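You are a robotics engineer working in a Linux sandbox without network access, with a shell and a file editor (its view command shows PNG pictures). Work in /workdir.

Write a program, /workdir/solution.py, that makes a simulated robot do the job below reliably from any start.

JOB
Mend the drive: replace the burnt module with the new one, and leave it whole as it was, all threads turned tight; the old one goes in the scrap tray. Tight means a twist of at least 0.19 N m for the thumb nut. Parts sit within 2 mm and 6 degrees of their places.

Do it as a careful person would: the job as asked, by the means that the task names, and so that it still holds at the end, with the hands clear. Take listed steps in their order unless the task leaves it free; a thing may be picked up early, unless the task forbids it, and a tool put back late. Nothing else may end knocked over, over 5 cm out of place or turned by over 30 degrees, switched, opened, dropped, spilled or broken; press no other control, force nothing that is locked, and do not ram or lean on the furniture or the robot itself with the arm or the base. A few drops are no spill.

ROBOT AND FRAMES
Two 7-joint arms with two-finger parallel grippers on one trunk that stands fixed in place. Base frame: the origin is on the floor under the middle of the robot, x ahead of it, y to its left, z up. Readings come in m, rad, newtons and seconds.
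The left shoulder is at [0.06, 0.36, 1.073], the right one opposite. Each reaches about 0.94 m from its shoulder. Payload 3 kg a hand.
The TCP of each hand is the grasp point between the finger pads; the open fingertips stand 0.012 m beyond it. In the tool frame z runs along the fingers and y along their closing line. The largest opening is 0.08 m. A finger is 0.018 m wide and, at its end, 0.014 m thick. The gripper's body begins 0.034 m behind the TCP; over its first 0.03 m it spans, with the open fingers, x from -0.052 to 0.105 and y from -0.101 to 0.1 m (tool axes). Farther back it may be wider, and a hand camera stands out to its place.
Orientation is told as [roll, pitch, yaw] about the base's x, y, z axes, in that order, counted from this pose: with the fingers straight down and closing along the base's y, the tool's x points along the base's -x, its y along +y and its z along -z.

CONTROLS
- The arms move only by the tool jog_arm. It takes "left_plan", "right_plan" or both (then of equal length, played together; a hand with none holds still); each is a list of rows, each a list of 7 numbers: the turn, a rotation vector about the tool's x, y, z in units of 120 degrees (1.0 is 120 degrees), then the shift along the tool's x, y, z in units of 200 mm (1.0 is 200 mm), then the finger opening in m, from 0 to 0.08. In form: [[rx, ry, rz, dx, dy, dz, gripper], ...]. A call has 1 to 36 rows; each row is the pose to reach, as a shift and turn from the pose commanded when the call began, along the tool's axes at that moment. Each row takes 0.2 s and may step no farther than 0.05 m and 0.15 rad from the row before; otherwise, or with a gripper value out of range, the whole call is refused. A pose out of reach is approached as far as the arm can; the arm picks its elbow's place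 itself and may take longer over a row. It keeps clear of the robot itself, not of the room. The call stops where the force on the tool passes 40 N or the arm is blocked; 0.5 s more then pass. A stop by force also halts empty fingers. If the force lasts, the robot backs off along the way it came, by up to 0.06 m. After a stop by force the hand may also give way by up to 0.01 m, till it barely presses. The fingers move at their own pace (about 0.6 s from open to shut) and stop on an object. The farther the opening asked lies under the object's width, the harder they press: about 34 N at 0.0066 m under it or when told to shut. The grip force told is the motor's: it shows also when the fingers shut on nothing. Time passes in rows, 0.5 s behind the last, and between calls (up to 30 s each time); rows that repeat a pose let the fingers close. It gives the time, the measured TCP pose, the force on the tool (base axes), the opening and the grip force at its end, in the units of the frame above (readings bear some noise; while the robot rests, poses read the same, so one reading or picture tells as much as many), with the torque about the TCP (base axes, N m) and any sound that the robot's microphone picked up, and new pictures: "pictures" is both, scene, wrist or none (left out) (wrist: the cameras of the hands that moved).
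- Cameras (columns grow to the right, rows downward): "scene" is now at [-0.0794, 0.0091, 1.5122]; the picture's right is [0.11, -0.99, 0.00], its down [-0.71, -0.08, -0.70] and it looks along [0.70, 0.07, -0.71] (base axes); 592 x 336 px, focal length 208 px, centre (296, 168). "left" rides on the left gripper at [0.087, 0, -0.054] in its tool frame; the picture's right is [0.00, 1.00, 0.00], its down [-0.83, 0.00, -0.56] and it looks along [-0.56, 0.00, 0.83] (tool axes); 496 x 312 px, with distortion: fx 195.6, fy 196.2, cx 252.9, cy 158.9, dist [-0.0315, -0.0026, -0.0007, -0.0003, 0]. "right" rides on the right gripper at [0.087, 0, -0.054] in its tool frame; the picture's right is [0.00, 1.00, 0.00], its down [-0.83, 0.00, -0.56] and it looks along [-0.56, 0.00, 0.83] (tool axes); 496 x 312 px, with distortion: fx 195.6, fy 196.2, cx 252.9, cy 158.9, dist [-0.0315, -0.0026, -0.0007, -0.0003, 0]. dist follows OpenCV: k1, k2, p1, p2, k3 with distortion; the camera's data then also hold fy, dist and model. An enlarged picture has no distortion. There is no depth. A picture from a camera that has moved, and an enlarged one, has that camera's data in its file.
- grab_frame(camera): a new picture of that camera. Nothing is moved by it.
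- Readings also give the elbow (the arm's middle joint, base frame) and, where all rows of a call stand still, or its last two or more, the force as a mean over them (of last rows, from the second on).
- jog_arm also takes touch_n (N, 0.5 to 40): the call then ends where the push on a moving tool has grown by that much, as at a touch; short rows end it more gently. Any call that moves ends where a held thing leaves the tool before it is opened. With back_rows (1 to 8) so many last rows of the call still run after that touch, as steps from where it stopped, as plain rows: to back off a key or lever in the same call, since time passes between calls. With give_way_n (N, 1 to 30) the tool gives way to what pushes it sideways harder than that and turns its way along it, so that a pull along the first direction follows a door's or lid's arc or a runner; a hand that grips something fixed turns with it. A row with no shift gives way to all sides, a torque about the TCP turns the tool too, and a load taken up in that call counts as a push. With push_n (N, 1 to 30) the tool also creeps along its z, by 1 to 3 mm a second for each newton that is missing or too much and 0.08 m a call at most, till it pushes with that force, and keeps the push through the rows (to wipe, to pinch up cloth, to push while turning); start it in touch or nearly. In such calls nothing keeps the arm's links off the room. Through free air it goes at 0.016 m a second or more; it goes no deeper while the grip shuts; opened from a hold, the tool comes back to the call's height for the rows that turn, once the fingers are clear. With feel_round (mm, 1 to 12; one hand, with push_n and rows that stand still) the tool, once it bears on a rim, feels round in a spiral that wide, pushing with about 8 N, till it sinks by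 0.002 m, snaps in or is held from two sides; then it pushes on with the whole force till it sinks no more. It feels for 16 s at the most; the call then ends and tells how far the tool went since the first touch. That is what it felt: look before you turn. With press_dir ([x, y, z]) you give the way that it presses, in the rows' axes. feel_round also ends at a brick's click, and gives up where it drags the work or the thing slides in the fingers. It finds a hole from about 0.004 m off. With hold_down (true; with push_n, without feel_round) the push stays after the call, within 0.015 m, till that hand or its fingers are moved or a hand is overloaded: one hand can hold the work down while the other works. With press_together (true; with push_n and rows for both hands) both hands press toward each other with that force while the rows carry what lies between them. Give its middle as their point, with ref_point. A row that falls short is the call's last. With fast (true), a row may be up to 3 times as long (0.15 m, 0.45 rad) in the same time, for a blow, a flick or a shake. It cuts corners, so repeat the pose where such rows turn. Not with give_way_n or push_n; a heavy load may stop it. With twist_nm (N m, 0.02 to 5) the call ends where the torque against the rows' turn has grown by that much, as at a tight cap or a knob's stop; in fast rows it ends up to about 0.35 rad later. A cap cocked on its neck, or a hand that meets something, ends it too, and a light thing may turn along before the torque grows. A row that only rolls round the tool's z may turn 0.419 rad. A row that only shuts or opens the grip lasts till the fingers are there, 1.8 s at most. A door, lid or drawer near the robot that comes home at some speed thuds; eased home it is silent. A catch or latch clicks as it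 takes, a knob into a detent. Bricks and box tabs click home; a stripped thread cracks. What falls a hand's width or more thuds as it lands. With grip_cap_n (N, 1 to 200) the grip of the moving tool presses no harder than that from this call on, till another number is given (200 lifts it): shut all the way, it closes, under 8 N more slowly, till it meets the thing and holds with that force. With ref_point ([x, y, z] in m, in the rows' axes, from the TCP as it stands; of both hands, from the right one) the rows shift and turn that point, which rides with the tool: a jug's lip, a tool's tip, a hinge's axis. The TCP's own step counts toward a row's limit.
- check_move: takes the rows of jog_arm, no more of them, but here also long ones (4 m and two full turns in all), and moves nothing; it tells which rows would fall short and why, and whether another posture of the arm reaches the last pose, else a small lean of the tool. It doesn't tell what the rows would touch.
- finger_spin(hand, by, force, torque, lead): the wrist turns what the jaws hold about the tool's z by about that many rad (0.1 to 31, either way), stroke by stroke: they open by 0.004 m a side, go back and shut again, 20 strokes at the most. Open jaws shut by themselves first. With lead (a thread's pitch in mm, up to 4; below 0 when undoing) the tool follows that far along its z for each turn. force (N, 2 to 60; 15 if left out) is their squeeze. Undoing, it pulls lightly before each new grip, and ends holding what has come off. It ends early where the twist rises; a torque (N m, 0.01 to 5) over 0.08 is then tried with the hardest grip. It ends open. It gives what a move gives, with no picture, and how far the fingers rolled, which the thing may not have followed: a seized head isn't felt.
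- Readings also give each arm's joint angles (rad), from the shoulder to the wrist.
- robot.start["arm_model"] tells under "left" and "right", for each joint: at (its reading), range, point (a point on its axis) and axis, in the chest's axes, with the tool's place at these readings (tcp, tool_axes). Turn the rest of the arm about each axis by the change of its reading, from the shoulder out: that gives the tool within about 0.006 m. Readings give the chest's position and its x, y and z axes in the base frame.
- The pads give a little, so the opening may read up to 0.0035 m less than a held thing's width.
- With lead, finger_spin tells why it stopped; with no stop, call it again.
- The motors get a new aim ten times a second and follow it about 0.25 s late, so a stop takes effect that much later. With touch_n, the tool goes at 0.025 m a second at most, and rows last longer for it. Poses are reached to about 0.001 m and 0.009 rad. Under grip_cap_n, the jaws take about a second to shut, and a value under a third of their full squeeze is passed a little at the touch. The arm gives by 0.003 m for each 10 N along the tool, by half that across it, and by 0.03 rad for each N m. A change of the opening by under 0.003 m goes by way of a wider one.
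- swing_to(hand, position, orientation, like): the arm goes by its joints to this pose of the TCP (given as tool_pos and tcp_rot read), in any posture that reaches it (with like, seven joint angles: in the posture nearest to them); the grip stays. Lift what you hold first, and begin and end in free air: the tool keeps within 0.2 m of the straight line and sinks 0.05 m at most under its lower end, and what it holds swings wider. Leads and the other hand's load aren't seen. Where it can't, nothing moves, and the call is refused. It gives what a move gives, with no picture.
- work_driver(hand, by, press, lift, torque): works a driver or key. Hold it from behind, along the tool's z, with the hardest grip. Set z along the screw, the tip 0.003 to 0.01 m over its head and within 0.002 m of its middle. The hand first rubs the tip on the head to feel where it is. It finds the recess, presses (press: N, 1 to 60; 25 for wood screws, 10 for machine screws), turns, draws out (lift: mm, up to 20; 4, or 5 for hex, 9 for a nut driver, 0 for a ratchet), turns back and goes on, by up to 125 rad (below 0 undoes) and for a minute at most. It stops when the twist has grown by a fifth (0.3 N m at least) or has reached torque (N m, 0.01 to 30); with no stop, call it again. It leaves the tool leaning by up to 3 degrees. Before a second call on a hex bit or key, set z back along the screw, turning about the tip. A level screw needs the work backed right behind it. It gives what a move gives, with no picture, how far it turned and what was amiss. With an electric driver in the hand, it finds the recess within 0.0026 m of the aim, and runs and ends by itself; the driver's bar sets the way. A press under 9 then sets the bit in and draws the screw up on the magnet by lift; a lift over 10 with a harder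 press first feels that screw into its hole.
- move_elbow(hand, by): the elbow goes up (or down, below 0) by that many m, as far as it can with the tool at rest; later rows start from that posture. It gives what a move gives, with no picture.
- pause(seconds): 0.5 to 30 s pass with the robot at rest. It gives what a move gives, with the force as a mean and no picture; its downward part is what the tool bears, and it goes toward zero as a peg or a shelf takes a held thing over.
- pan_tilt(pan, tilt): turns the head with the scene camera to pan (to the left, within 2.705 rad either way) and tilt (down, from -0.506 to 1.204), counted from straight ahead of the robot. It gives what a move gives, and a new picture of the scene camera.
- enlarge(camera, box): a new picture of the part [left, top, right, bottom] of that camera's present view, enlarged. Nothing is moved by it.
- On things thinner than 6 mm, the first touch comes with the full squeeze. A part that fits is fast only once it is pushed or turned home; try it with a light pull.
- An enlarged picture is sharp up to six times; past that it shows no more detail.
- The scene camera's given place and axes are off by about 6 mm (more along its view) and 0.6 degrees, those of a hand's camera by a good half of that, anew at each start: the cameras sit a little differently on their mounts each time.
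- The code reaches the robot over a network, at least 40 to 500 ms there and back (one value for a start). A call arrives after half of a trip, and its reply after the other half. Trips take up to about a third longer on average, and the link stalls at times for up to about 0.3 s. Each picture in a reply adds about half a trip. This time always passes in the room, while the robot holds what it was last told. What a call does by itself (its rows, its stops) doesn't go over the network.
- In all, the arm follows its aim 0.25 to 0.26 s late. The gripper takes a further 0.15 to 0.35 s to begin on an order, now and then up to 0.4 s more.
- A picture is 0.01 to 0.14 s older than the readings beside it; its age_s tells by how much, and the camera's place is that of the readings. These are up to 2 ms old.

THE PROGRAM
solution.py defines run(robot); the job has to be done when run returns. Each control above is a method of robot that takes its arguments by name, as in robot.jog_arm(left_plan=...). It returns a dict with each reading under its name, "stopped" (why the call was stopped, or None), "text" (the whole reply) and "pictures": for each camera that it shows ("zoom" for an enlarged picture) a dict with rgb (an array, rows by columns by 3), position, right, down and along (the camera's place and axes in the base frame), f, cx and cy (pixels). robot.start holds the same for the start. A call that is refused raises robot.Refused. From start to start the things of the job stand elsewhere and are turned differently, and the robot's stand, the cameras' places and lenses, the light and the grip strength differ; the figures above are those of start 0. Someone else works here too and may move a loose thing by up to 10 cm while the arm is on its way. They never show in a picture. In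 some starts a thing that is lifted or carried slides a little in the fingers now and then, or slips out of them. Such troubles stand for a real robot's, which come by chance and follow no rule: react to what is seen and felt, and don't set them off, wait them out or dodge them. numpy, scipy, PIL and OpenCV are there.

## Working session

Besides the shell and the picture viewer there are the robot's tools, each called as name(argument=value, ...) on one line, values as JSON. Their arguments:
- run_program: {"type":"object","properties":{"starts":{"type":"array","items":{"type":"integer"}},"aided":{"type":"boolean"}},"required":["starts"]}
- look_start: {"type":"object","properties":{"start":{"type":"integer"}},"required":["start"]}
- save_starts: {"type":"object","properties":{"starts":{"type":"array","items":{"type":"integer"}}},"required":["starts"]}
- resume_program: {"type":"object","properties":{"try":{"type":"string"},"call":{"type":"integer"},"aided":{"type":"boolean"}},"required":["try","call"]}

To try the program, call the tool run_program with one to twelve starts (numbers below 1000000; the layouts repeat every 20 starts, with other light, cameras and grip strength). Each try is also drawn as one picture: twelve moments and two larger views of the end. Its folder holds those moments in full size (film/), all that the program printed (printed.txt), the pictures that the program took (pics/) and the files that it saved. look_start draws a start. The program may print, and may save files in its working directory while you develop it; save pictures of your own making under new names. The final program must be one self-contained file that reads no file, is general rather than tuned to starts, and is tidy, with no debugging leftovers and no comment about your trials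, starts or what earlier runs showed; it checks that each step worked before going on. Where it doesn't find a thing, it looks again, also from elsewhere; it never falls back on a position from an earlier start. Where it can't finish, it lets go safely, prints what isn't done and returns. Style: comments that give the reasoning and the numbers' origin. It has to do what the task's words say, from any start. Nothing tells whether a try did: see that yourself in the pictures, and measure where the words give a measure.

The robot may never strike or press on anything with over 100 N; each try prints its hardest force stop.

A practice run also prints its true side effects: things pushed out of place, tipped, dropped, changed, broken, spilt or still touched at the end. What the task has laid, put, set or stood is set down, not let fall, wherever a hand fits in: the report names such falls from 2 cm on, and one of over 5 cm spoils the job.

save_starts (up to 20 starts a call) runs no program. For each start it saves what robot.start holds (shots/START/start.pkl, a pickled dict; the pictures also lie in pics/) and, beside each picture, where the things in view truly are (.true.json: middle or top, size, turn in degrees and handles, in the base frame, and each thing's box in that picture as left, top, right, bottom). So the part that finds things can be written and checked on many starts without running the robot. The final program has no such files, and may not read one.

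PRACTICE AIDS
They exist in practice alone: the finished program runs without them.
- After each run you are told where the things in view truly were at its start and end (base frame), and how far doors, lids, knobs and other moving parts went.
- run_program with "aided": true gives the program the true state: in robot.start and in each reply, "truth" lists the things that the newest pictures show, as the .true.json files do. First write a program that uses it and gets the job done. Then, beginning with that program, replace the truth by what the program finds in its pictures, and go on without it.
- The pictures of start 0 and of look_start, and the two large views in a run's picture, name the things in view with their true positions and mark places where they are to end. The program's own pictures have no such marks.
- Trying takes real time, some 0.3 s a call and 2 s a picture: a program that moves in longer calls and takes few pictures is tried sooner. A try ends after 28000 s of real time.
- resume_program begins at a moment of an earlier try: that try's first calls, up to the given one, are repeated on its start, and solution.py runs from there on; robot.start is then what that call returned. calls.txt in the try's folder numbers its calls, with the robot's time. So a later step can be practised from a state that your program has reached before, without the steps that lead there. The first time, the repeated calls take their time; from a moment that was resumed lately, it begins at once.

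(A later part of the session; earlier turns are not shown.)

```bash
cd /workdir; sed -n 1,330p src/g_job.py
```

```text
# ---------------------------------------------------------------- the job

STROKE = 2 * WRIST_PLAY + 0.012  # three quarters of a turn, so that the pads meet flats again
PITCH = 1 * MM  # of the studs' thread, which is a little over six turns long
NUT_OPEN = 0.035
NUT_HOLD = 0.0205  # a light hold for running the nut, which lets it find its own axis
TIGHT = 0.38  # N m: 0.19 is asked, the guard rubs with up to 0.18, and the whole drive turns at about 0.43


class Job(Scene):
    """The steps of the job. Each can be begun anew after a Trouble, from whatever state that left."""

    def __init__(self, robot):
        super().__init__(robot)
        self.dragged = np.zeros(3)  # how far the drive was slid
        self.tried = []  # tool poses of the grips tried on fallen parts

    # ------------------------------------------------------------ first look

    def find_bench(self):
        """Find the mat with the head's camera. Returns its near part's middle and the heading across it."""
        picture = self.robot.start["pictures"]["scene"]
        for pan in (0.2, -0.3, 0.7, None):
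            if self.bench.see_mat([View(picture, frame())]):
                near = self.bench.places[self.bench.mat & (length(self.bench.places[..., :2] - SHOULDER) < REACH)]
                if len(near):
                    sides = np.diff(self.bench.corners[:3], axis=0)
                    across = sides[np.argmin(length(sides))]
                    return near.mean(0), wrap(np.arctan2(across[1], across[0]), np.pi)
            if pan is not None:
                picture = self.robot.pan_tilt(pan=pan, tilt=0.8)["pictures"]["scene"]
        raise Trouble("the bench isn't found")

    def survey(self):
        """Look over the bench from high up until the drive, the tray and the new module are found."""
        middle, yaw = self.find_bench()
        wanted, views = (self.drive, self.tray, self.plate, self.new), []
        for thing in wanted:
            thing.put(None)
        for ahead, aside, swing in ((-0.09, 0.14, 0), (-0.09, -0.12, 0), (-0.02, 0, 0.8), (-0.02, 0, -0.8), (0, -0.2, 0)):
            place = carry(standing(middle, yaw), (ahead, aside, 0.31))  # the leaflets are 0.27 m high
            self.go(raised(self.hand.pose, max(0, place[2] - self.hand.pose[2, 3])),
                    tool(within_reach(place), yaw + swing), opening=WIDE)
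            if not views:
                view = self.look()
                green = view.coloured("green") > 0
                if green.mean() > 0.05:
                    self.balance = MAT_RGB / np.median(view.rgb[green] * 255, 0)
            views.append(self.look())
            if len(views) < 2 or not self.bench.see_mat(views):
                continue
            for thing in wanted:
                fit = max((fit for view in views for fit in self.search(view, thing)), key=evidence, default=NO_FIT)
                if fit.share >= GLIMPSED:
                    thing.put(self.turned_as_before(thing, fit.pose))
            if all(thing.local is not None for thing in wanted if thing is not self.plate):
                return views
        raise Trouble("not found: " + ", ".join(thing.name for thing in wanted if thing.local is None))

    def calibrate(self, wide):
        """Fit the camera's mount and the drive's pose together, in pictures from all round the drive.

        Turning the hand tells the mount's shift from the drive's; moving it does so for their headings.
        """
        views = []
        for wrist, aside, height in ((0.4, 0.03, 0.16), (-1.3, -0.03, 0.14), (-3.0, 0.02, 0.15)):
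            heading = standing(self.drive.pose[:3, 3], bearing(self.drive.middle) + wrist)
            self.travel(tool(within_reach(carry(heading, (0, aside, height))), yaw_of(heading)))
            views.append(self.look_at(self.drive, 0.02))
        parts = [(member.shape, frame() if member is self.drive else member.local) for member in self.group(self.drive)]
        fits = [self.match([view], self.drive, [self.drive.pose], grid(*[spread(0.016, 0.002)] * 3), 2 * MM,
                           np.array([0.01, 0.01, 0.03, 3 * MM, 3 * MM, 3 * MM])) for view in views]
        if min(fit.share for fit in fits) < SEEN:
            raise Trouble("the drive isn't where it was seen")
        # Each picture alone puts the drive a little elsewhere: by the mount's shift, turned with the hand.
        rows = np.vstack([np.hstack([np.eye(3)[:, :2], -view.pose[:3, :3]]) for view in views])
        seen = np.concatenate([fit.pose[:3, 3] - self.drive.pose[:3, 3] for fit in fits])
        solved = np.linalg.lstsq(rows, seen, rcond=None)[0]
        pose = standing(self.drive.pose[:3, 3] + (*solved[:2], 0), yaw_of(fits[0].pose))
        for group in (views, views + wide):
            mount = self.mount @ frame(solved[2:]) if group is views else views[0].mount
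            for view in group:
                view.mount, view.others = mount, []
            pose = refine(group, parts, pose, LEVEL, slack=2 * MM, mount_freedom=MOUNT).pose
        if any(refine([view], parts, pose, 0 * LEVEL).share < 0.85 * fit.share for view, fit in zip(views, fits)):
            raise Trouble("the pictures of the drive don't agree")
        self.mount = views[0].mount
        self.drive.put(pose)
        return views

    def get_bearings(self):
        Hand(self.robot, "right").move(tool((0.35, -0.40, 1.15), 0))  # out of the left arm's way
        wide = self.survey()
        close = self.calibrate(wide)
        for thing in (self.tray, self.plate, self.new):
            for view in wide:
                self.notice(thing, view)
        self.bench.see_mat(wide + close)
        self.bench.see_strangers(wide + close, self.bodies())

    # ------------------------------------------------------------ taking and setting down

    def find_drive(self, view=None):
        """Measure the drive from where the hand is. False if it had to be searched for."""
        if self.spot(self.drive, view):
            return True
        self.seek(self.drive)
        return False

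    def locate(self, thing, goal):
        """Measure a part from right above it, or search for it."""
        for _ in range(3):
            if thing.lost:
                break
            self.hover(thing, yaw_of(thing.pose @ self.best_grip(thing, goal)))
            view = self.look_at(thing.carrier or thing)
            if thing.carrier is not self.drive or self.find_drive(view):
                if self.spot(thing, view):
                    return
                break
        self.seek(thing)

    def is_on_drive(self, thing):
        return np.all(np.abs(carry(inv(self.drive.pose), thing.middle)[:2]) < self.drive.size[:2] / 2 + 0.01)

    def way_out(self, thing, pose):
        """For a module between the studs, the level direction out to the side of the tool pose; else zero."""
        x, y, z = carry(inv(self.drive.pose), thing.middle)
        if thing not in (self.burnt, self.new) or abs(x) > 0.012 or abs(y) > 0.025 or z > 0.045:
            return np.zeros(3)
        return self.drive.pose[:3, 1] * np.sign(carry(inv(self.drive.pose) @ pose, (0, 0, -0.05))[1])

    def best_grip(self, thing, goal):
        cloud, relief = hand_cloud(thing.width + 0.01), self.bench.relief(self.bodies(but=[thing]), 0)
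        return min(thing.grips, key=lambda grip: sum(self.awkwardness(pose @ grip, cloud, relief)
                                                     for pose in (thing.pose, goal) if pose is not None))

    def loose_grip(self, thing):
        """A free grip, with its width, on a part that lies anyhow: a new one that is firm and rights the part."""
        options, cloud, relief = [], hand_cloud(thing.width + 0.012), self.bench.relief([], 0)
        for grip, width, area in thing.loose_grips():
            pose = thing.pose @ grip
            if self.bench.headroom(relief, carry(pose, cloud)) > 1.5 * MM:
                lever = length((carry(pose, (0, 0, 0.006)) - thing.middle)[:2])
                again = sum(np.all(np.array(apart(pose, other)) < (0.01, 20 * DEG)) for other in self.tried)
                cost = (thing.rest(grip)[0] + 20 * MM ** 2 / area + 10 * lever + 0.1 * (np.pi - tilt_of(pose))
                        + self.awkwardness(pose, cloud, relief) + 0.6 * again)
                options.append((cost, grip, width))
        for margin in (2.5 * MM, MM, 0):
            for _, grip, width in sorted(options, key=lambda option: option[0]):
                if self.is_free(thing.pose @ grip, width + 0.012, margin):
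                    self.tried.append(thing.pose @ grip)
                    return grip, width
        raise Trouble(f"there is no room for the fingers round the {thing.name}")

    def shut_on(self, thing, grip, width):
        self.hand.grip(0.0)
        if abs(self.hand.gap + 0.001 - width) > 0.003:  # the pads give about 1 mm
            raise Trouble(f"the fingers didn't close on the {thing.name}")
        self.grasped = self.hand.gap
        thing.put(self.hand.pose @ inv(grip), self.hand)

    def take(self, thing, grip, width):
        """Shut the fingers on a part with the tool at grip, and lift it clear."""
        target = thing.pose @ grip
        above = thing.shape.highest(thing.pose) + 0.019 - target[2, 3]  # the fingertips 5 mm over its top
        out = self.way_out(thing, target)  # the fingers pass the studs by 2 mm only, so they come from the side
        self.travel(frame(0.03 * out) @ raised(target, above + 0.01), width + (0.010 if out.any() else 0.014))
        thing.lose()  # should it not end in the fingers, they may have pushed it
        self.settle(frame(0.004 * out) @ raised(target, above))
        if self.touch(target, 10, step=4 * MM) > 3 * MM:
            raise Trouble(f"the fingers met something on the way to the {thing.name}")
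        if length((self.hand.pose - target)[:3, 3]) > 0.8 * MM:
            self.go(target)
        if thing in self.nuts and tilt_of(target) > 175 * DEG:
            self.find_flats(WRIST_MIDDLE)
        self.shut_on(thing, grip, width)
        self.lift()
        self.inspect_load()

    def pick(self, thing, goal=None):
        """Take a part from wherever it is, with a grip that also suits the goal pose.

        One that has fallen is first stood up on the mat, in up to three moves. Scrap is taken as it lies.
        """
        for _ in range(5):
            self.locate(thing, goal)
            grip = self.best_grip(thing, goal)
            if thing.carrier is self.drive or (tilt_of(thing.pose) < 4 * DEG
                                               and self.is_free(thing.pose @ grip, thing.width + 0.01)):
                return self.take(thing, grip, thing.width)
            self.take(thing, *self.loose_grip(thing))
            if thing.is_scrap:
                return None
            self.park()
        raise Trouble(f"the {thing.name} can't be stood up")

    def lift(self):
        """Straight up, just clear of the ground or else off the studs; a module leaves between them."""
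        thing, start = self.held, self.hand.pose
        out = self.way_out(thing, start)
        if out.any():
            self.go(raised(start, 0.016), frame(0.01 * out) @ raised(start, 0.018), step=0.005)
            self.go(frame(0.06 * out) @ raised(start, 0.018), step=0.02)
        elif self.is_on_drive(thing) and thing not in (self.burnt, self.new):
            self.go(raised(start, BENCH + STUD_TOP * MM + SPARE + 0.002 - thing.shape.lowest(thing.pose)), step=0.006)
        else:
            self.go(raised(start, SPARE + 0.004), step=0.006)

    def release(self, carrier=None):
        thing, start = self.held, self.hand.pose
        thing.put(thing.pose, carrier)
        out = self.way_out(thing, start)
        self.hand.grip(min(WIDE, self.hand.gap + 0.011))
        self.go(frame(0.004 * out) @ raised(start, 0.012), frame(0.012 * out) @ raised(start, 0.03), step=0.01)

    def over(self, place):
        """The tool pose in which the load touches the place, a frame on its support."""
        grip = inv(self.held.local)
        return place @ self.held.rest(grip)[1] @ grip

    def set_down(self, place, carrier=None):
        """Lower the load until it stands on the place, and let go."""
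        thing, target = self.held, self.over(place)
        distance, angle = apart(self.hand.pose, raised(target, SPARE))
        if distance > 0.015 or angle > 3 * DEG:
            self.travel(raised(target, SPARE))
        if self.touch(raised(target, -4 * MM), 5) > 8 * MM:
            raise Trouble(f"something is in the way under the {thing.name}")
        settled = place @ thing.rest(inv(thing.local))[2]
        thing.put(frame((self.hand.pose - target)[:3, 3] * (1, 1, 0)) @ settled, self.hand)
        self.release(carrier)
        if tilt_of(settled) > DEG or apart(settled, self.hand.pose @ inv(target) @ place)[1] > 3 * DEG:
            thing.lose()

    def parking_place(self):
        """A place for the load on free mat nearby, with room for the hand and away from the edge."""
        thing, bench, over = self.held, self.bench, self.over(frame())
        relief, cloud = bench.relief(self.bodies(), 6 * MM), hand_cloud(min(WIDE, thing.width + 0.02))
        room = bench.distance(bench.mat & (relief < BENCH + MM))
        radius = max(thing.size[0] / 2, 0.034)  # the open fingers need that much round a small part
        wanted = radius + (0.015 if tilt_of(over) > 155 * DEG else 0.1)  # and a leaning hand much more
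        cost = (length(bench.places - self.hand.pose[:3, 3] * (1, 1, 0) - UP * BENCH)
                + 6 * np.maximum(0, wanted - room) + 2 * np.maximum(0, 0.1 - bench.distance(bench.top))
                + 30 * np.maximum(0, length(bench.places[..., :2] - SHOULDER) - REACH + 0.02))
        cost = np.where(room > radius, cost, np.inf)[::5, ::5]
        nearest = [k for k in np.argsort(cost, axis=None)[:120] if np.isfinite(cost.flat[k])]
        if not nearest:
            raise Trouble(f"there is no room to set the {thing.name} down")
        yaw = yaw_of(self.hand.pose) - yaw_of(over)
        options = [(cost.flat[k], standing(bench.places[::5, ::5].reshape(-1, 3)[k], yaw + swing))
                   for k in nearest for swing in np.arange(8) * np.pi / 4]
        return min(options, key=lambda option: option[0] + self.awkwardness(option[1] @ over, cloud, relief))[1]

    def park(self):
        place = self.parking_place()
        try:
            self.travel(raised(self.over(place), SPARE + 0.004))
            self.inspect_load()
            self.set_down(place)
        except Trouble:
            self.bench.mat &= length(self.bench.places - place[:3, 3]) > 0.03
            raise

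    # ------------------------------------------------------------ the parts' ways

    def set_aside(self, thing):
        self.pick(thing)
        self.park()

    def scrap(self, thing):
        """Lay the burnt module flat in the middle of the tray."""
        self.pick(thing)
        for _ in range(3):
            cloud, relief = hand_cloud(thing.width + 0.012), self.bench.relief(self.bodies(), 2 * MM)
            over = self.over(frame())
            place = min((standing(UP * 4 * MM, yaw) for yaw in np.arange(24) * 15 * DEG),
                        key=lambda place: self.awkwardness(self.tray.pose @ place @ over, cloud, relief))
            if thing.rest(inv(thing.local))[0] > 0.5 or not self.is_free(self.tray.pose @ place @ over, self.hand.gap):
                raise Trouble(f"the {thing.name} can't be laid in the tray from this grip")
            self.travel(raised(self.tray.pose @ place @ over, 0.04))
            expected = self.tray.pose
            if not self.spot(self.tray):
                self.seek(self.tray)
            elif apart(expected, self.tray.pose)[0] < 0.015:
                break
        else:
            raise Trouble("the tray doesn't stay put")
        self.inspect_load()
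        self.set_down(self.tray.pose @ place, self.tray)
        self.locate(thing, None)
        if not self.is_in_tray(thing):
            raise Trouble(f"the {thing.name} isn't in the tray")

    def is_in_tray(self, thing):
        x, y, z = carry(inv(self.tray.pose), thing.middle)
        return abs(x) < 0.04 and abs(y) < 0.03 and z < 0.022

    def line_up(self, aim):
        """Bring the load to the tool pose aim(), as measured anew from there in pictures of load and drive."""
        for _ in range(4):
            before = aim()
            if not self.inspect_load():
                raise Trouble(f"the {self.held.name} isn't seen in the fingers")
            if not self.find_drive():
                raise Trouble("the drive was moved")
            self.settle(aim())
            if apart(before, aim())[0] < 2 * MM:
                return

    def fit(self, thing):
        """Lower a layer over the studs, or the new module into its socket."""
        is_module = thing is self.new
        self.pick(thing, self.drive.pose @ thing.seat)
        cloud, relief = hand_cloud(self.hand.gap), self.bench.relief(self.bodies(), 0)
        seat = min((thing.seat @ turn(UP * flip) for flip in (0, np.pi)),
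                   key=lambda s: self.awkwardness(self.drive.pose @ s @ inv(thing.local), cloud, relief)
                   + 0.2 * apart(s, thing.seat)[1] / np.pi)  # the same way round as it was, if the arm can

        def seated():
            return self.drive.pose @ seat @ inv(thing.local)

        mouth = 4 * MM if is_module else STUD_TOP * MM - seat[2, 3]  # where it first meets socket or studs
        if is_module:
            self.travel(backed(seated(), 0.06, mouth + SPARE))
            self.inspect_load()
            self.check_hold()
            self.go(backed(seated(), 0.008, mouth + 0.009), step=0.015)
        else:
            self.travel(raised(seated(), mouth + SPARE + 0.002))
```

```bash
cd /workdir; sed -n 331,600p src/g_job.py; cat dev/hook.py dev/inject.py lg.sh build.sh
```

```text
        for miss in ((0, 0), (0, 0), (1, 0), (-1, 0), (0, 1), (0, -1)):
            self.line_up(lambda: raised(seated(), mouth + 0.004))
            self.check_hold()
            target = frame(self.drive.pose[:3, :2] @ miss * MM) @ seated()
            if any(miss):
                self.settle(raised(target, mouth + 0.004))
            short = self.touch(raised(target, max(mouth - 0.005, 0)), 10, step=1.5 * MM)
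            if short < 2 * MM and not is_module:
                short = self.touch(target, 12, step=4 * MM)
            if short < 2 * MM:
                self.touch(raised(target, -1.5 * MM), 6, step=MM)
                break
            self.go(raised(self.hand.pose, target[2, 3] + mouth + 0.006 - self.hand.pose[2, 3]), step=0.005)
        else:
            raise Trouble(f"the {thing.name} doesn't go down to its place")
        thing.put(self.drive.pose @ seat, self.hand)
        self.release(self.drive)
        self.hover(thing, yaw_of(self.hand.pose))
        self.check_seated(thing)

    def check_hold(self):
        """A load that has slid far is better set down and taken anew."""
        distance, angle = min((apart(inv(self.held.local), grip) for grip in self.held.grips), key=lambda gap: gap[1])
        if distance > 0.007 or angle > 8 * DEG:
            raise Trouble(f"the {self.held.name} has slid in the fingers")

    def check_seated(self, thing):
        view = self.look_at(self.drive)
        if not self.find_drive(view):
            view = self.look_at(self.drive)
        if not self.spot(thing, view):
            raise Trouble(f"the {thing.name} isn't seen in its place")
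        distance, angle = apart(thing.local, thing.seat)
        if distance > 1.9 * MM or abs(wrap(angle, np.pi)) > 5 * DEG:
            raise Trouble(f"the {thing.name} sits {distance / MM:.1f} mm off its place")

    # ------------------------------------------------------------ the nuts

    def slide_drive(self, way):
        """Take the whole drive by its stack and slide it along the mat."""
        fan = self.layers[1]
        cloud, relief = hand_cloud(WIDE), self.bench.relief([], 0)
        grip = min((grip @ turn((0, lean, 0)) for grip in fan.grips for lean in (0, -0.17, 0.17)),
                   key=lambda grip: self.awkwardness(fan.pose @ grip, cloud, relief))
        self.hover(self.drive, yaw_of(fan.pose @ grip))
        if not self.find_drive():
            raise Trouble("the drive was moved")
        target = raised(fan.pose @ grip, 0.001)
        short = max(0, stretch_of(target) - 0.8)  # the wide fingers make up for what the arm lacks
        target[:2, 3] -= short * (target[:2, 3] - SHOULDER) / length(target[:2, 3] - SHOULDER)
        self.travel(raised(target, 0.04), WIDE)
        self.settle(raised(target, 0.028))
        if self.touch(target, 10, step=4 * MM) > 3 * MM:
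            raise Trouble("the fingers met something on the way to the drive")
        self.hand.grip(0.0)
        start, before = self.hand.pose, self.drive.pose
        self.go(raised(start, 0.002), frame(way) @ raised(start, 0.002), frame(way) @ start, step=0.003)
        self.drive.put(frame((self.hand.pose - start)[:3, 3] * (1, 1, 0)) @ before)
        self.dragged += (self.drive.pose - before)[:3, 3]
        self.hand.grip(0.07)
        self.go(raised(self.hand.pose, 0.045), step=0.015)
        self.hover(self.drive, yaw_of(self.hand.pose))
        self.find_drive()

    def bring_within_reach(self):
        """Turning a nut needs the hand upright over it, which a stretched arm can't do."""
        far = max((carry(self.drive.pose, nut.seat[:3, 3])[:2] - SHOULDER for nut in self.nuts), key=length)
        if length(far) > REACH + 0.008:
            self.slide_drive(-np.array([*far, 0]) * (1 - (REACH - 0.002) / length(far)))

    def slide_back(self):
        """Leave the drive within 2 cm of where it stood; the last bit may be beyond the arm."""
        if length(self.dragged) > 0.03:
            self.slide_drive(self.dragged * (0.02 / length(self.dragged) - 1))

    def nut_grip(self, nut, wrist):
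        """The tool pose at the nut, on its flats, with the last joint as near to that angle as they allow."""
        yaw = bearing(nut.middle) + wrist
        return tool(carry(nut.pose, nut.grips[0][:3, 3]), yaw + wrap(yaw_of(nut.pose) - yaw, np.pi / 4))

    def find_flats(self, wrist):
        """Across its corners the nut is 1.5 mm wider, and the hold is unsteady; roll towards that wrist angle then."""
        self.hand.grip(NUT_HOLD)
        if self.hand.gap > 0.0246:
            self.hand.roll(np.copysign(np.pi / 8, wrap(wrist_of(self.hand.pose) - wrist)), NUT_OPEN)

    def straddle(self, nut, wrist):
        """Bring the open fingers round a nut on its stud. False if there is no nut on that stud."""
        self.bring_within_reach()
        for _ in range(3):
            self.travel(raised(self.nut_grip(nut, wrist), 0.04), 0.06)
            view = self.look_at(self.drive)
            if self.find_drive(view):
                break
        if self.nut_height(nut, view) is None:
            return False
        target = self.nut_grip(nut, wrist)
        self.go(raised(target, 0.016), opening=NUT_OPEN + 0.003)
        self.settle(raised(target, 0.016))
        if self.touch(target, 10, step=4 * MM) > 3 * MM:
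            raise Trouble(f"the fingers met something on the way to the {nut.name}")
        self.settle(target)
        return True

    def unscrew(self, nut):
        """Undo a nut stroke by stroke until a light pull lifts it, and set it aside."""
        if nut.carrier is not self.drive or not self.straddle(nut, WRIST_MIDDLE - WRIST_PLAY):
            return self.set_aside(nut)
        self.find_flats(WRIST_MIDDLE - WRIST_PLAY)
        turns_left = 6.2 - (nut.local[2, 3] - nut.seat[2, 3]) / PITCH
        for stroke in range(15):
            if self.hand.roll(-STROKE, NUT_HOLD if stroke else 0.0, PITCH):  # the first one breaks it loose
                raise Trouble(f"the {nut.name} doesn't turn")
            turns_left -= STROKE / (2 * np.pi)
            if turns_left < 0:
                on_thread = self.hand.pose
                if not self.hand.move(raised(on_thread, 5 * MM), step=MM, touch_n=3.5):
                    break
                self.hand.move(on_thread)
            self.hand.roll(STROKE, NUT_OPEN)
        else:
            raise Trouble(f"the {nut.name} doesn't come off")
        self.shut_on(nut, nut.grips[0], nut.width)
        self.lift()
        self.inspect_load()
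        return self.park()

    def start_nut(self, nut):
        """Set a nut on its stud and turn it until the thread has taken it."""
        self.bring_within_reach()
        self.pick(nut)
        stud = nut.seat[:3, 3] * (1, 1, 0) + UP * STUD_TOP * MM

        def over_stud(height):
            tip = carry(self.drive.pose, stud) + UP * height
            upright = tool((0, 0, 0), bearing(tip) + WRIST_MIDDLE + WRIST_PLAY)
            return frame(tip - carry(upright, nut.local[:3, 3])) @ upright

        self.travel(over_stud(SPARE + 0.002))
        self.line_up(lambda: over_stud(0.004))
        if length(nut.local[:2, 3]) > 1.5 * MM or nut.local[2, 3] > 0.022 or np.pi - tilt_of(nut.local) > 4 * DEG:
            raise Trouble(f"the {nut.name} has slid in the fingers")
        self.touch(over_stud(-0.005), 5, step=1.5 * MM)
        self.hand.roll(STROKE, 0.0, step=0.3, push_n=4)
        self.check_load()
        if nut.pose[2, 3] > BENCH + STUD_TOP * MM - 2 * MM:
            raise Trouble(f"the {nut.name} doesn't take the thread")
        nut.put(standing([*carry(self.drive.pose, stud)[:2], nut.pose[2, 3]], yaw_of(self.hand.pose)), self.drive)
        self.hand.roll(-STROKE, NUT_OPEN)

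    def screw_on(self, nut):
        """Run a nut down until it meets the guard."""
        if nut.carrier is not self.drive or not self.straddle(nut, WRIST_MIDDLE + WRIST_PLAY):
            self.start_nut(nut)
        stops = low_strokes = 0
        for _ in range(18):
            view = self.look_at(self.drive)
            height = self.nut_height(nut, view) if self.find_drive(view) else None
            if height is None:
                raise Trouble(f"the {nut.name} isn't seen on its stud")
            low_strokes += height < 1.5 * MM
            if (low_strokes and stops) or low_strokes > 4:
                return
            if stops > 1:
                self.unscrew(nut)
                raise Trouble(f"the {nut.name} was cocked")
            target = tool(carry(nut.pose, nut.grips[0][:3, 3]), yaw_of(self.hand.pose))
            if apart(self.hand.pose, target)[0] > 0.8 * MM:
                self.go(target)
            self.hand.grip(NUT_HOLD)
            start = self.hand.wrist
            options = {"push_n": 4, "step": 0.3} if height > 5.6 * MM else {"twist_nm": 0.12, "pitch": PITCH}
            stops = stops + 1 if self.hand.roll(STROKE, NUT_HOLD, **options) else 0
            nut.put(standing(nut.pose[:3, 3], yaw_of(self.hand.pose)), self.drive)
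            flats = np.clip(round((start - self.hand.wrist) / (np.pi / 4)), 0, 6)
            self.hand.roll(-flats * np.pi / 4, NUT_OPEN)
        raise Trouble(f"the {nut.name} doesn't run down")

    def tighten(self, nut):
        """Turn a nut with the hardest grip, in small steps, until it sets the full twist against the resting hand.

        The twist rises evenly over the last half radian. Eight steps at over 0.28 N m are more than that
        takes, so by then pads or drive are giving way, at well over the twist that is asked.
        """
        near = apart(self.hand.pose, self.nut_grip(nut, wrist_of(self.hand.pose)))[0] < 3 * MM
        if not near and not self.straddle(nut, WRIST_MIDDLE + WRIST_PLAY):
            raise Trouble(f"the {nut.name} isn't seen on its stud")
        self.find_flats(WRIST_MIDDLE)
        self.hand.grip(0.0)
        twists = [0.0]
        while np.mean(twists[-2:]) < TIGHT and sum(twist > 0.28 for twist in twists) < 8:
            if len(twists) > 80:
                raise Trouble(f"the {nut.name} doesn't get tight")
            if self.hand.wrist < WRIST_MIDDLE - WRIST_PLAY:
                self.hand.roll(-np.pi, NUT_OPEN)
                self.hand.grip(0.0)
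            self.hand.roll(0.12 if len(twists) > 1 and twists[-1] < 0.22 else 0.045, 0.0, PITCH)
            twists.append(self.hand.twist)
        nut.put(standing(nut.pose[:3, 3], yaw_of(self.hand.pose)), self.drive)
        self.hand.grip(NUT_OPEN)
        self.go(raised(self.hand.pose, 0.03), step=0.01)

    # ------------------------------------------------------------ all of it

    def recover(self):
        """Empty the hand and get it clear, whatever it was doing."""
        self.check_load()
        if self.held:
            if self.is_on_drive(self.held) and self.held.pose[2, 3] < BENCH + STUD_TOP * MM + 0.005:
                self.lift()
            self.park()
        else:
            self.hand.grip(min(WIDE, max(self.hand.gap + 0.01, NUT_OPEN)))
            self.go(raised(self.hand.pose, 0.03), step=0.008)

    def attempt(self, action, *arguments, tries=6):
        for left in reversed(range(tries)):
            try:
                if left < tries - 1:
                    self.recover()
                return action(*arguments)
            except (Trouble, self.robot.Refused) as trouble:
                if not left:
                    raise Trouble(trouble) from trouble
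                print(f"Trying again, as {trouble}.")

    def finish(self):
        """Check the whole once more."""
        self.hover(self.drive, bearing(self.drive.middle) - 0.5)
        self.check_seated(self.layers[-1])
        view = self.look_at(self.drive)
        for nut in self.nuts:
            height = self.nut_height(nut, view)
            if height is None or height > 1.5 * MM:
                raise Trouble(f"the {nut.name} isn't seen down on the guard")

    def withdraw(self):
        self.travel(tool(within_reach([*(self.hand.pose[:2, 3] + SHOULDER) / 2 + (0.15, 0), BENCH + 0.3]), 0), WIDE)

    def steps(self):
        return [("find the things", self.get_bearings),
                *((f"take the {nut.name} off", self.unscrew, nut) for nut in self.nuts),
                *((f"lift the {part.name} off", self.set_aside, part) for part in reversed(self.layers)),
                ("scrap the burnt module", self.scrap, self.burnt),
                *((f"fit the {part.name}", self.fit, part) for part in (self.new, *self.layers)),
                *((f"screw the {nut.name} on", self.screw_on, nut) for nut in self.nuts),
                *((f"tighten the {nut.name}", self.tighten, nut) for nut in reversed(self.nuts)),
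                ("slide the drive back", self.slide_back),
                ("check the drive", self.finish)]


def run(robot):
    job = Job(robot)
    steps = job.steps()
    try:
        while steps:
            job.attempt(*steps[0][1:])
            steps.pop(0)
    except Trouble as trouble:
        print(f"Stopped, as {trouble}. Not done: " + "; ".join(step[0] for step in steps))
    try:
        if steps:
            job.attempt(job.recover, tries=2)
        job.attempt(job.withdraw, tries=2)
    except Trouble:
        print("The hand can't be taken clear.")
    if not steps:
        print("The drive is mended, both nuts are tight and the burnt module lies in the scrap tray.")


# ================================================================ DEV HOOK
import builtins, time as _time, pickle as _pickle, traceback as _tb
_log = open('log.txt', 'w'); _S = dict(t=0.0, n=0, truth={}, depth=0, pic=0); _cases = open('cases.pkl', 'wb')
def L(*a): builtins.print('%6.1f #%d' % (_S['t'], _S['n']), '  ' * _S['depth'] + ' '.join(str(x) for x in a), file=_log, flush=True)
def print(*a): L('PRINT', *a); builtins.print(*a)
def _p(pose): return '(%.1f %.1f %.1f y%.1f t%.1f)' % (*(pose[:3, 3] * 1e3), yaw_of(pose) / DEG, tilt_of(pose) / DEG)
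_NAMES = {'drive': 'motor drive', 'heat sink': 'drive heat sink', 'fan': 'drive fan', 'first nut': 'thumb nut', 'second nut': 'thumb nut'}
def _truth(thing, pose):
    T = _S['truth'].get(_NAMES.get(thing.name, thing.name))
    mid = carry(pose, UP * (0.047 if thing.name == 'drive' else thing.size[2] / 2))
    return mid, (min(T, key=lambda t: length(mid - t['centre'])) if T else None)
def _err(thing, pose):
    mid, t = _truth(thing, pose)
    if not t: return ''
    return 'ERR %s y%.1f tilt %s' % (np.round((mid - t['centre']) * 1e3, 1), wrap(yaw_of(pose) - t['yaw'] * DEG, 2 * np.pi / (thing.symmetry or 8)) / DEG, t['tilt'])
class _Robot:
    def __init__(s, robot): s._r = robot; s.start = robot.start; s.Refused = robot.Refused
    def __getattr__(s, name):
        def call(**kw):
            r = getattr(s._r, name)(**kw); _S['n'] += 1; _S['t'] = r.get('time_s', _S['t']); _S['last'] = r
            if r.get('truth') and r.get('pictures'):
                T = r['truth']; T = T['things'] if isinstance(T, dict) else T; _S['truth'] = {}
                for t in T:
                    if 'centre' in t: _S['truth'].setdefault(t['name'], []).append(t)
            if name == 'jog_arm' and 'left_plan' in kw:
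                q = kw['left_plan']; snd = [l for l in r['text'].split('\n') if 'sound' in l or 'hear' in l]
                L('jog n%d' % len(q), 'rz%.2f' % (q[-1][2] * 120 * DEG), 'd', np.round(np.array(q[-1][3:6]) * 200, 1), 'g%.1f' % (q[-1][6] * 1e3), {k: round(v, 3) for k, v in kw.items() if k != 'left_plan'} or '',
                  '->', np.round(np.array(r['left_tool_pos']) * 1e3, 1), 'j7 %.2f' % r['left_joint angles'][6], 'gap %.1f' % (r['left_finger_gap'] * 1e3), 'F', r['left_ft_force'], 'Tz', r['left_torque'][2], ('STOP ' + r['stopped'][:70]) if r['stopped'] else '', snd or '')
            return r
        return call
def _draw(views, bodies, name):
    ims = []
    for view in views:
        k = 1.5 if len(views) == 1 else 1
        im = cv2.resize(np.uint8(np.clip(view.rgb * 255, 0, 255))[:, :, ::-1], None, fx=k, fy=k, interpolation=cv2.INTER_CUBIC)
        P, T, _ = view.edges(bodies)
        if len(P) > 2:
            o, f = view.nearest_edges(P, view.normals(P, T), 0.3 * MM)
            for (u, v), w in zip((view.project(P) + 0.5) * k - 0.5, f):
                cv2.circle(im, (int(u * 16), int(v * 16)), 12, (0, 255, 0) if w > 0.4 else (255, 0, 255), -1, cv2.LINE_AA, 4)
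        ims.append(cv2.resize(im, ims[0].shape[1::-1]) if ims else im)
    cv2.imwrite(name + '.jpg', np.hstack(ims), [cv2.IMWRITE_JPEG_QUALITY, 88])
def _wrap(cls, name):
    f = getattr(cls, name)
    def g(self, *a, **k):
        L('>', name, *[x.name for x in a if isinstance(x, Thing)]); _S['depth'] += 1; t = _time.process_time()
        try: r = f(self, *a, **k)
        except Trouble as e:
            if not getattr(e, 'told', 0): L('!! TROUBLE', e)
            e.told = 1; raise
        finally: _S['depth'] -= 1
        if name in ('spot', 'nut_height', 'straddle', 'confirm'): L('<', name, r, *[_p(x.pose) + ' ' + _err(x, x.pose) for x in a if isinstance(x, Thing)])
        if name == 'loose_grip':
            P = a[0].pose @ r[0]; L('< loose', _p(P), 'lean %.0f' % (np.arcsin(-P[2, 0]) / DEG), 'w %.1f' % (r[1] * 1e3), 'rest %.2f' % a[0].rest(r[0])[0], 'cpu %.1f' % (_time.process_time() - t))
        if name == 'inspect_load':
            d = min((inv(g) @ inv(self.held.local) for g in self.held.grips), key=lambda d: length(rotvec_of(d)))
            L('< held', r, self.held.name, 'tool off grip', np.round(d[:3, 3] * 1e3, 1), np.round(rotvec_of(d) / DEG, 1), _err(self.held, self.held.pose))
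        if name == 'calibrate': L('< mount', np.round(self.mount[:3, 3] * 1e3, 1), np.round(rotvec_of(self.mount) / DEG, 2), _p(self.drive.pose), _err(self.drive, self.drive.pose))
        if name in ('get_bearings', 'set_aside', 'unscrew', 'scrap', 'fit', 'screw_on'):
            _pickle.dump(_state(self), open('state_%d.pkl' % _S['n'], 'wb'))
        return r
    setattr(cls, name, g)
def _things(job): return [job.drive, job.tray, job.plate, *job.parts]
def _poses(job):
    things = _things(job); who = lambda c: None if c is None else 'hand' if c is job.hand else things.index(c)
    return [(who(t.carrier), t.local, t.lost) for t in things]
def _state(job):
    return dict(mount=job.mount, balance=job.balance, offsets=job.offsets, grasped=job.grasped, opening=job.hand.opening, lens={k: v for k, v in job.lens.items()},
                things=_poses(job), mat=job.bench.mat, top=job.bench.top, strangers=job.bench.strangers, dragged=job.dragged)
def _restore(robot, path):
    s = _pickle.load(open(path, 'rb')); robot.start = dict(robot.start); robot.start['pictures'] = {'left': s['lens']}
    job = Job(robot); job.hand.read(robot.start)
    job.mount, job.balance, job.offsets, job.grasped, job.hand.opening = (s[k] for k in ('mount', 'balance', 'offsets', 'grasped', 'opening'))
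    mean = np.mean(job.offsets, 0); job.offset = frame(mean[:3, 3], Rotation.from_matrix(mean[:3, :3]).as_matrix())
    job.bench.mat, job.bench.top, job.bench.strangers = s['mat'], s['top'], s['strangers']; job.dragged = s.get('dragged', np.zeros(3))
    for t, (c, local, lost) in zip(_things(job), s['things']):
        t.carrier, t.local, t.lost = None if c is None else job.hand if c == 'hand' else _things(job)[c], local, lost
    return job
for _n in ('survey calibrate get_bearings spot nut_height inspect_load seek confirm pick take loose_grip lift release set_down park scrap fit line_up check_seated '
           'slide_drive straddle unscrew start_nut screw_on tighten recover set_aside finish withdraw travel').split(): _wrap(Job, _n)
_vinit = View.__init__
def _vi(self, picture, *a, **k):
    _vinit(self, picture, *a, **k); self.meta = {k: v for k, v in picture.items() if k != 'rgb'}; self.call = _S['n']
View.__init__ = _vi
_match = Scene.match
def _m(self, views, thing, *a, **k):
    t = _time.process_time(); fit = _match(self, views, thing, *a, **k); _S['pic'] += 1
    name = 'm%03d_%d_%s' % (_S['pic'], _S['n'], thing.name.replace(' ', '_'))
    L('match', name, '%.2f n%d e%.1f' % (fit.share, min(fit.count, 9999), max(evidence(fit), -9)), _p(fit.pose), _err(thing, fit.pose), 'cpu %.1f' % (_time.process_time() - t))
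    if fit.share > 0.25 or len(views) > 1: _draw(views, placed([(m.shape, frame() if m is thing else m.local) for m in self.group(thing)], fit.pose), name)
    _pickle.dump(dict(name=name, views=[(v.call, v.meta, v.mount, len(v.hand), v.hand[0][1] if v.hand else None, v.hand[0][0].solids if v.hand else None) for v in views], balance=self.balance,
                      hand=self.hand.pose, things=_poses(self), thing=_things(self).index(thing), a=[np.float32(x) if np.ndim(x) else x for x in a], k=k, fit=tuple(fit), truth=_truth(thing, fit.pose)[1]), _cases); _cases.flush()
    return fit
Scene.match = _m
_run = run
def run(robot):
    try: _run(_Robot(robot))
    except Exception: L(_tb.format_exc()); builtins.print('CRASH', _tb.format_exc()[-600:])


# ---- practice only: let go of the load now and then
_DROP = {'burnt module': (0.3, 2), 'new module': (0.25, 2)}
_rng = None; _drops = {}
_go = Scene.go
def _go2(self, *path, **options):
    global _rng
    if _rng is None: _rng = np.random.default_rng(int(abs(self.lens['f']) * 1000) + 1)
    t = self.held
    if t and t.name in _DROP and _drops.get(t.name, 0) < _DROP[t.name][1] and apart(self.hand.pose, path[-1])[0] > 0.008 and _rng.random() < _DROP[t.name][0]:
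        _drops[t.name] = _drops.get(t.name, 0) + 1
        poses = self.hand.way(path, 0.005, 0.05); k = _rng.integers(len(poses) // 3, len(poses))
        self.hand.move(*poses[k % 4:k + 1:4], step=0.03)
        L('INJECT drop', t.name, _p(t.pose)); self.hand.grip(self.hand.gap + 0.004); self.hand.move(raised(self.hand.pose, 0.012), step=0.004); self.hand.gap = 0.0
        self.check_load()
    return _go(self, *path, **options)
Scene.go = _go2
#!/bin/bash
# lg.sh RUN FROM TO : compact log between two call numbers
awk -v a=${2:-0} -v b=${3:-99999} '{n=substr($2,2)+0; if(n>=a && n<=b) print}' runs/$1/log.txt | grep -v -e "> travel" -e "> spot" -e "> inspect" -e "> nut_h" -e "> release" -e "< spot True" | sed -E 's/ +/ /g; s/ cpu [0-9.]+//; s/STOP stopped in row ([0-9]+) \(left hand\): the force on the tool chan/TOUCH\1/; s/\[ /[/g; s/ \]/]/g; s/^ //' | cut -c1-190
#!/bin/bash
# build.sh [extra files]: joins the sources into solution.py
cd /workdir; cat src/*.py "$@" > solution.py; python -m py_compile solution.py && wc -l solution.py
```

```bash
cd /workdir; ls runs/026_start19 | head -80 | tr '\n' ' '; echo; ./lg.sh 026_start19 55 80 | cut -c1-200
```

```text
calls.txt cases.pkl film film.png log.txt m001_6_drive.jpg m005_6_drive.jpg m006_6_drive.jpg m008_6_scrap_tray.jpg m009_6_scrap_tray.jpg m010_6_scrap_tray.jpg m011_6_scrap_tray.jpg m012_6_spares_plate.jpg m013_6_spares_plate.jpg m014_6_new_module.jpg m017_6_new_module.jpg m018_12_drive.jpg m019_12_drive.jpg m020_12_drive.jpg m021_12_scrap_tray.jpg m022_12_scrap_tray.jpg m023_14_drive.jpg m024_25_drive.jpg m025_27_drive.jpg m026_27_first_nut.jpg m027_58_first_nut.jpg m028_60_first_nut.jpg m029_66_drive.jpg m031_68_drive.jpg m032_68_second_nut.jpg m033_76_second_nut.jpg pics printed.txt solution.py state_12.pkl state_63.pkl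 
149.1 #55 jog n6 rz0.00 d [0. -0. -5.] g20.5 {'touch_n': 3.5} -> [724. 61.2 850.9] j7 1.11 gap 23.9 F [-0.3, 0.1, 0.1] Tz 0.01 
150.3 #56 jog n1 rz0.00 d [0. 0. 0.] g0.0 -> [723.9 60.9 850.6] j7 1.11 gap 23.5 F [-0.5, 0.1, -0.6] Tz -0.03 
150.3 #56 > lift
151.5 #57 jog n3 rz0.00 d [-0.1 0. -14.9] g0.0 -> [725.1 60.7 866.1] j7 1.11 gap 23.5 F [0.1, 0.6, -0.5] Tz 0.0 
151.5 #58 match m027_58_first_nut 0.72 n76 e4.5 (724.2 59.7 850.8 y42.3 t1.1) ERR [-0.6 -1.2 1.3] y22.3 tilt 0
151.5 #58 < held True first nut tool off grip [-0.7 0. 0.2] [0. -1.3 0.] ERR [-0.6 -1.2 1.3] y22.3 tilt 0
151.5 #58 > park
154.3 #59 jog n8 rz-0.00 d [90.3 41.5 92.5] g0.0 -> [629.8 30.5 771.2] j7 1.22 gap 23.5 F [-0.2, 0.1, 0.2] Tz 0.03 
154.3 #60 match m028_60_first_nut 0.72 n77 e4.5 (629.1 29.8 755.0 y42.4 t0.3) ERR [0.1 -1.2 0.5] y22.4 tilt 1
154.3 #60 < held True first nut tool off grip [-0.6 0. 0.1] [0.1 -1.2 -0.] ERR [0.1 -1.2 0.5] y22.4 tilt 1
154.3 #60 > set_down
157.4 #61 jog n10 rz0.00 d [-0.4 -0.4 19.] g0.0 {'touch_n': 5} -> [629.9 30.4 756.8] j7 1.23 gap 23.5 F [1.1, -0.2, 1.0] Tz 0.0 TOUCH10ged by as muc 
158.7 #62 jog n1 rz0.00 d [0. 0. 0.] g34.5 -> [629.9 30.4 756.8] j7 1.23 gap 34.1 F [-0.1, 0.3, -0.4] Tz 0.01 
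160.2 #63 jog n4 rz-0.00 d [-0.8 0. -30.] g34.5 -> [630. 31.1 786.2] j7 1.23 gap 34.1 F [0.3, 1.2, 0.0] Tz 0.02 
160.2 #63 > unscrew second nut
160.2 #63 > straddle second nut
165.6 #64 jog n24 rz2.86 d [-114.5 -50.6 -81.3] g60.0 -> [747.5 68.5 869.5] j7 -1.55 gap 60.5 F [-0.3, -0.2, 0.5] Tz 0.02 
168.3 #65 jog n10 rz1.06 d [35.8 28.7 -10.] g60.0 -> [789.3 84.6 879.8] j7 -2.63 gap 60.5 F [-0.3, 0.0, 0.4] Tz 0.02 
168.3 #66 match m029_66_drive 0.68 n1205 e16.7 (757.3 71.8 740.0 y-160.9 t0.0) ERR [-0.7 -0.2 0.] y0.1 tilt 0
168.3 #66 match m030_66_second_nut 0.19 n87 e-0.0 (791.5 83.4 822.2 y-138.4 t0.3) ERR [-0.5 -0.7 -0.3] y-22.4 tilt 0
168.3 #66 < nut_height None (791.4 83.4 823.0 y-138.4 t0.0) ERR [-0.6 -0.6 0.5] y-22.4 tilt 0
168.3 #66 < straddle False (791.4 83.4 823.0 y-138.4 t0.0) ERR [-0.6 -0.6 0.5] y-22.4 tilt 0
168.3 #66 > set_aside second nut
168.3 #66 > pick second nut
170.6 #67 jog n2 rz0.02 d [0.2 -0. -8.4] g80.0 -> [789.6 84.1 887.7] j7 -2.65 gap 80.1 F [0.0, -0.9, 0.0] Tz -0.02 
170.6 #68 match m031_68_drive 0.68 n1238 e16.8 (757.3 71.8 740.0 y-160.9 t0.0) ERR [-0.7 -0.2 0.] y0.1 tilt 0
170.6 #68 match m032_68_second_nut 0.45 n87 e2.3 (792.0 83.3 823.0 y-138.4 t0.0) ERR [-0. -0.7 0.5] y-22.4 tilt 0
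170.6 #68 > take second nut
173.3 #69 jog n2 rz-0.01 d [2.4 0.4 21.] g38.5 -> [792.1 84.1 866.6] j7 -2.65 gap 38.4 F [0.0, 0.2, -0.4] Tz -0.01 
174.1 #70 jog n1 rz0.00 d [-0.1 0.8 9.6] g38.5 -> [792. 83.1 857.] j7 -2.65 gap 38.4 F [-0.5, -0.3, 0.0] Tz 0.02 
175.8 #71 jog n5 rz0.00 d [-0.1 -0.2 18.] g38.5 {'touch_n': 10} -> [792.4 83.1 840.1] j7 -2.65 gap 38.4 F [-1.0, 0.7, 0.2] Tz 0.02 
176.6 #72 jog n1 rz0.00 d [-0.4 -0.2 1.1] g38.5 -> [792. 83.1 839.2] j7 -2.64 gap 38.4 F [0.5, 0.5, 0.1] Tz -0.03 
177.6 #73 jog n1 rz0.00 d [0. 0. 0.] g20.5 -> [792.2 83.6 839.2] j7 -2.64 gap 23.8 F [0.1, 0.8, 0.9] Tz -0.01 
178.5 #74 jog n1 rz0.00 d [0. 0. 0.] g0.0 -> [792.2 83.6 839.2] j7 -2.64 gap 23.3 F [0.1, 0.0, 0.3] Tz -0.03 
178.5 #74 > lift
180.1 #75 jog n5 rz0.00 d [0.1 -0.1 -26.3] g0.0 -> [792.4 81.7 864.6] j7 -2.65 gap 23.5 F [0.4, -1.1, -12.0] Tz 0.02 
180.1 #76 match m033_76_second_nut 0.71 n78 e4.5 (793.5 81.6 846.6 y-139.0 t11.8) ERR [-1. -0.3 -1.] y21.0 tilt 13
180.1 #76 < held True second nut tool off grip [2.6 -0.1 -1.1] [-0.1 -11.6 0.] ERR [-1. -0.3 -1.] y21.0 tilt 13
180.1 #76 > park
183.5 #77 jog n12 rz-0.78 d [-8.2 -119.9 88.5] g0.0 -> [799. 174.1 836.5] j7 -2.20 gap 23.7 F [-0.2, 2.4, -13.8] Tz -0.05 STOP stopped in row 11 (left hand): the force on the tool passed its
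183.5 #77 !! TROUBLE the arm was stopped: stopped in row 11 (left hand): the force on the tool passed its limit at 51 N (the readings are from after the stop); the commanded pose is now the 
183.5 #77 PRINT Trying again, as the arm was stopped: stopped in row 11 (left hand): the force on the tool passed its limit at 51 N (the readings are from after the stop); the commanded pose
183.5 #77 > recover
183.5 #77 > park
185.3 #78 jog n8 rz-0.78 d [-56. -60.3 70.2] g0.0 -> [761.1 177. 833.9] j7 -1.81 gap 23.6 F [0.5, 0.5, -8.4] Tz -0.05 STOP stopped in row 6 (left hand): the force on the tool passed its limi
185.3 #78 !! TROUBLE the arm was stopped: stopped in row 6 (left hand): the force on the tool passed its limit at 40 N (the readings are from after the stop); the commanded pose is now the m
185.3 #78 PRINT Trying again, as the arm was stopped: stopped in row 6 (left hand): the force on the tool passed its limit at 40 N (the readings are from after the stop); the commanded pose 
185.3 #78 > recover
185.3 #78 > park
187.0 #79 jog n7 rz-0.01 d [124.9 -13.7 35.6] g0.0 -> [790.6 221.8 835.6] j7 -1.91 gap 23.5 F [-1.4, 4.7, -4.3] Tz -0.15 STOP stopped in row 5 (left hand): the force on the tool passed its l
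187.0 #79 !! TROUBLE the arm was stopped: stopped in row 5 (left hand): the force on the tool passed its limit at 54 N (the readings are from after the stop); the commanded pose is now the m
187.0 #79 PRINT Trying again, as the arm was stopped: stopped in row 5 (left hand): the force on the tool passed its limit at 54 N (the readings are from after the stop); the commanded pose 
187.0 #79 > recover
187.0 #79 > park
191.1 #80 jog n18 rz0.76 d [-286.4 2.8 121.8] g0.0 -> [657. -20.2 834.3] j7 -2.14 gap 23.5 F [4.7, 0.2, -8.2] Tz 0.19 STOP stopped in row 17 (left hand): the force on the tool passed its lim
191.1 #80 !! TROUBLE the arm was stopped: stopped in row 17 (left hand): the force on the tool passed its limit at 56 N (the readings are from after the stop); the commanded pose is now the 
191.1 #80 PRINT Trying again, as the arm was stopped: stopped in row 17 (left hand): the force on the tool passed its limit at 56 N (the readings are from after the stop); the commanded pose
191.1 #80 > recover
191.1 #80 > park
```

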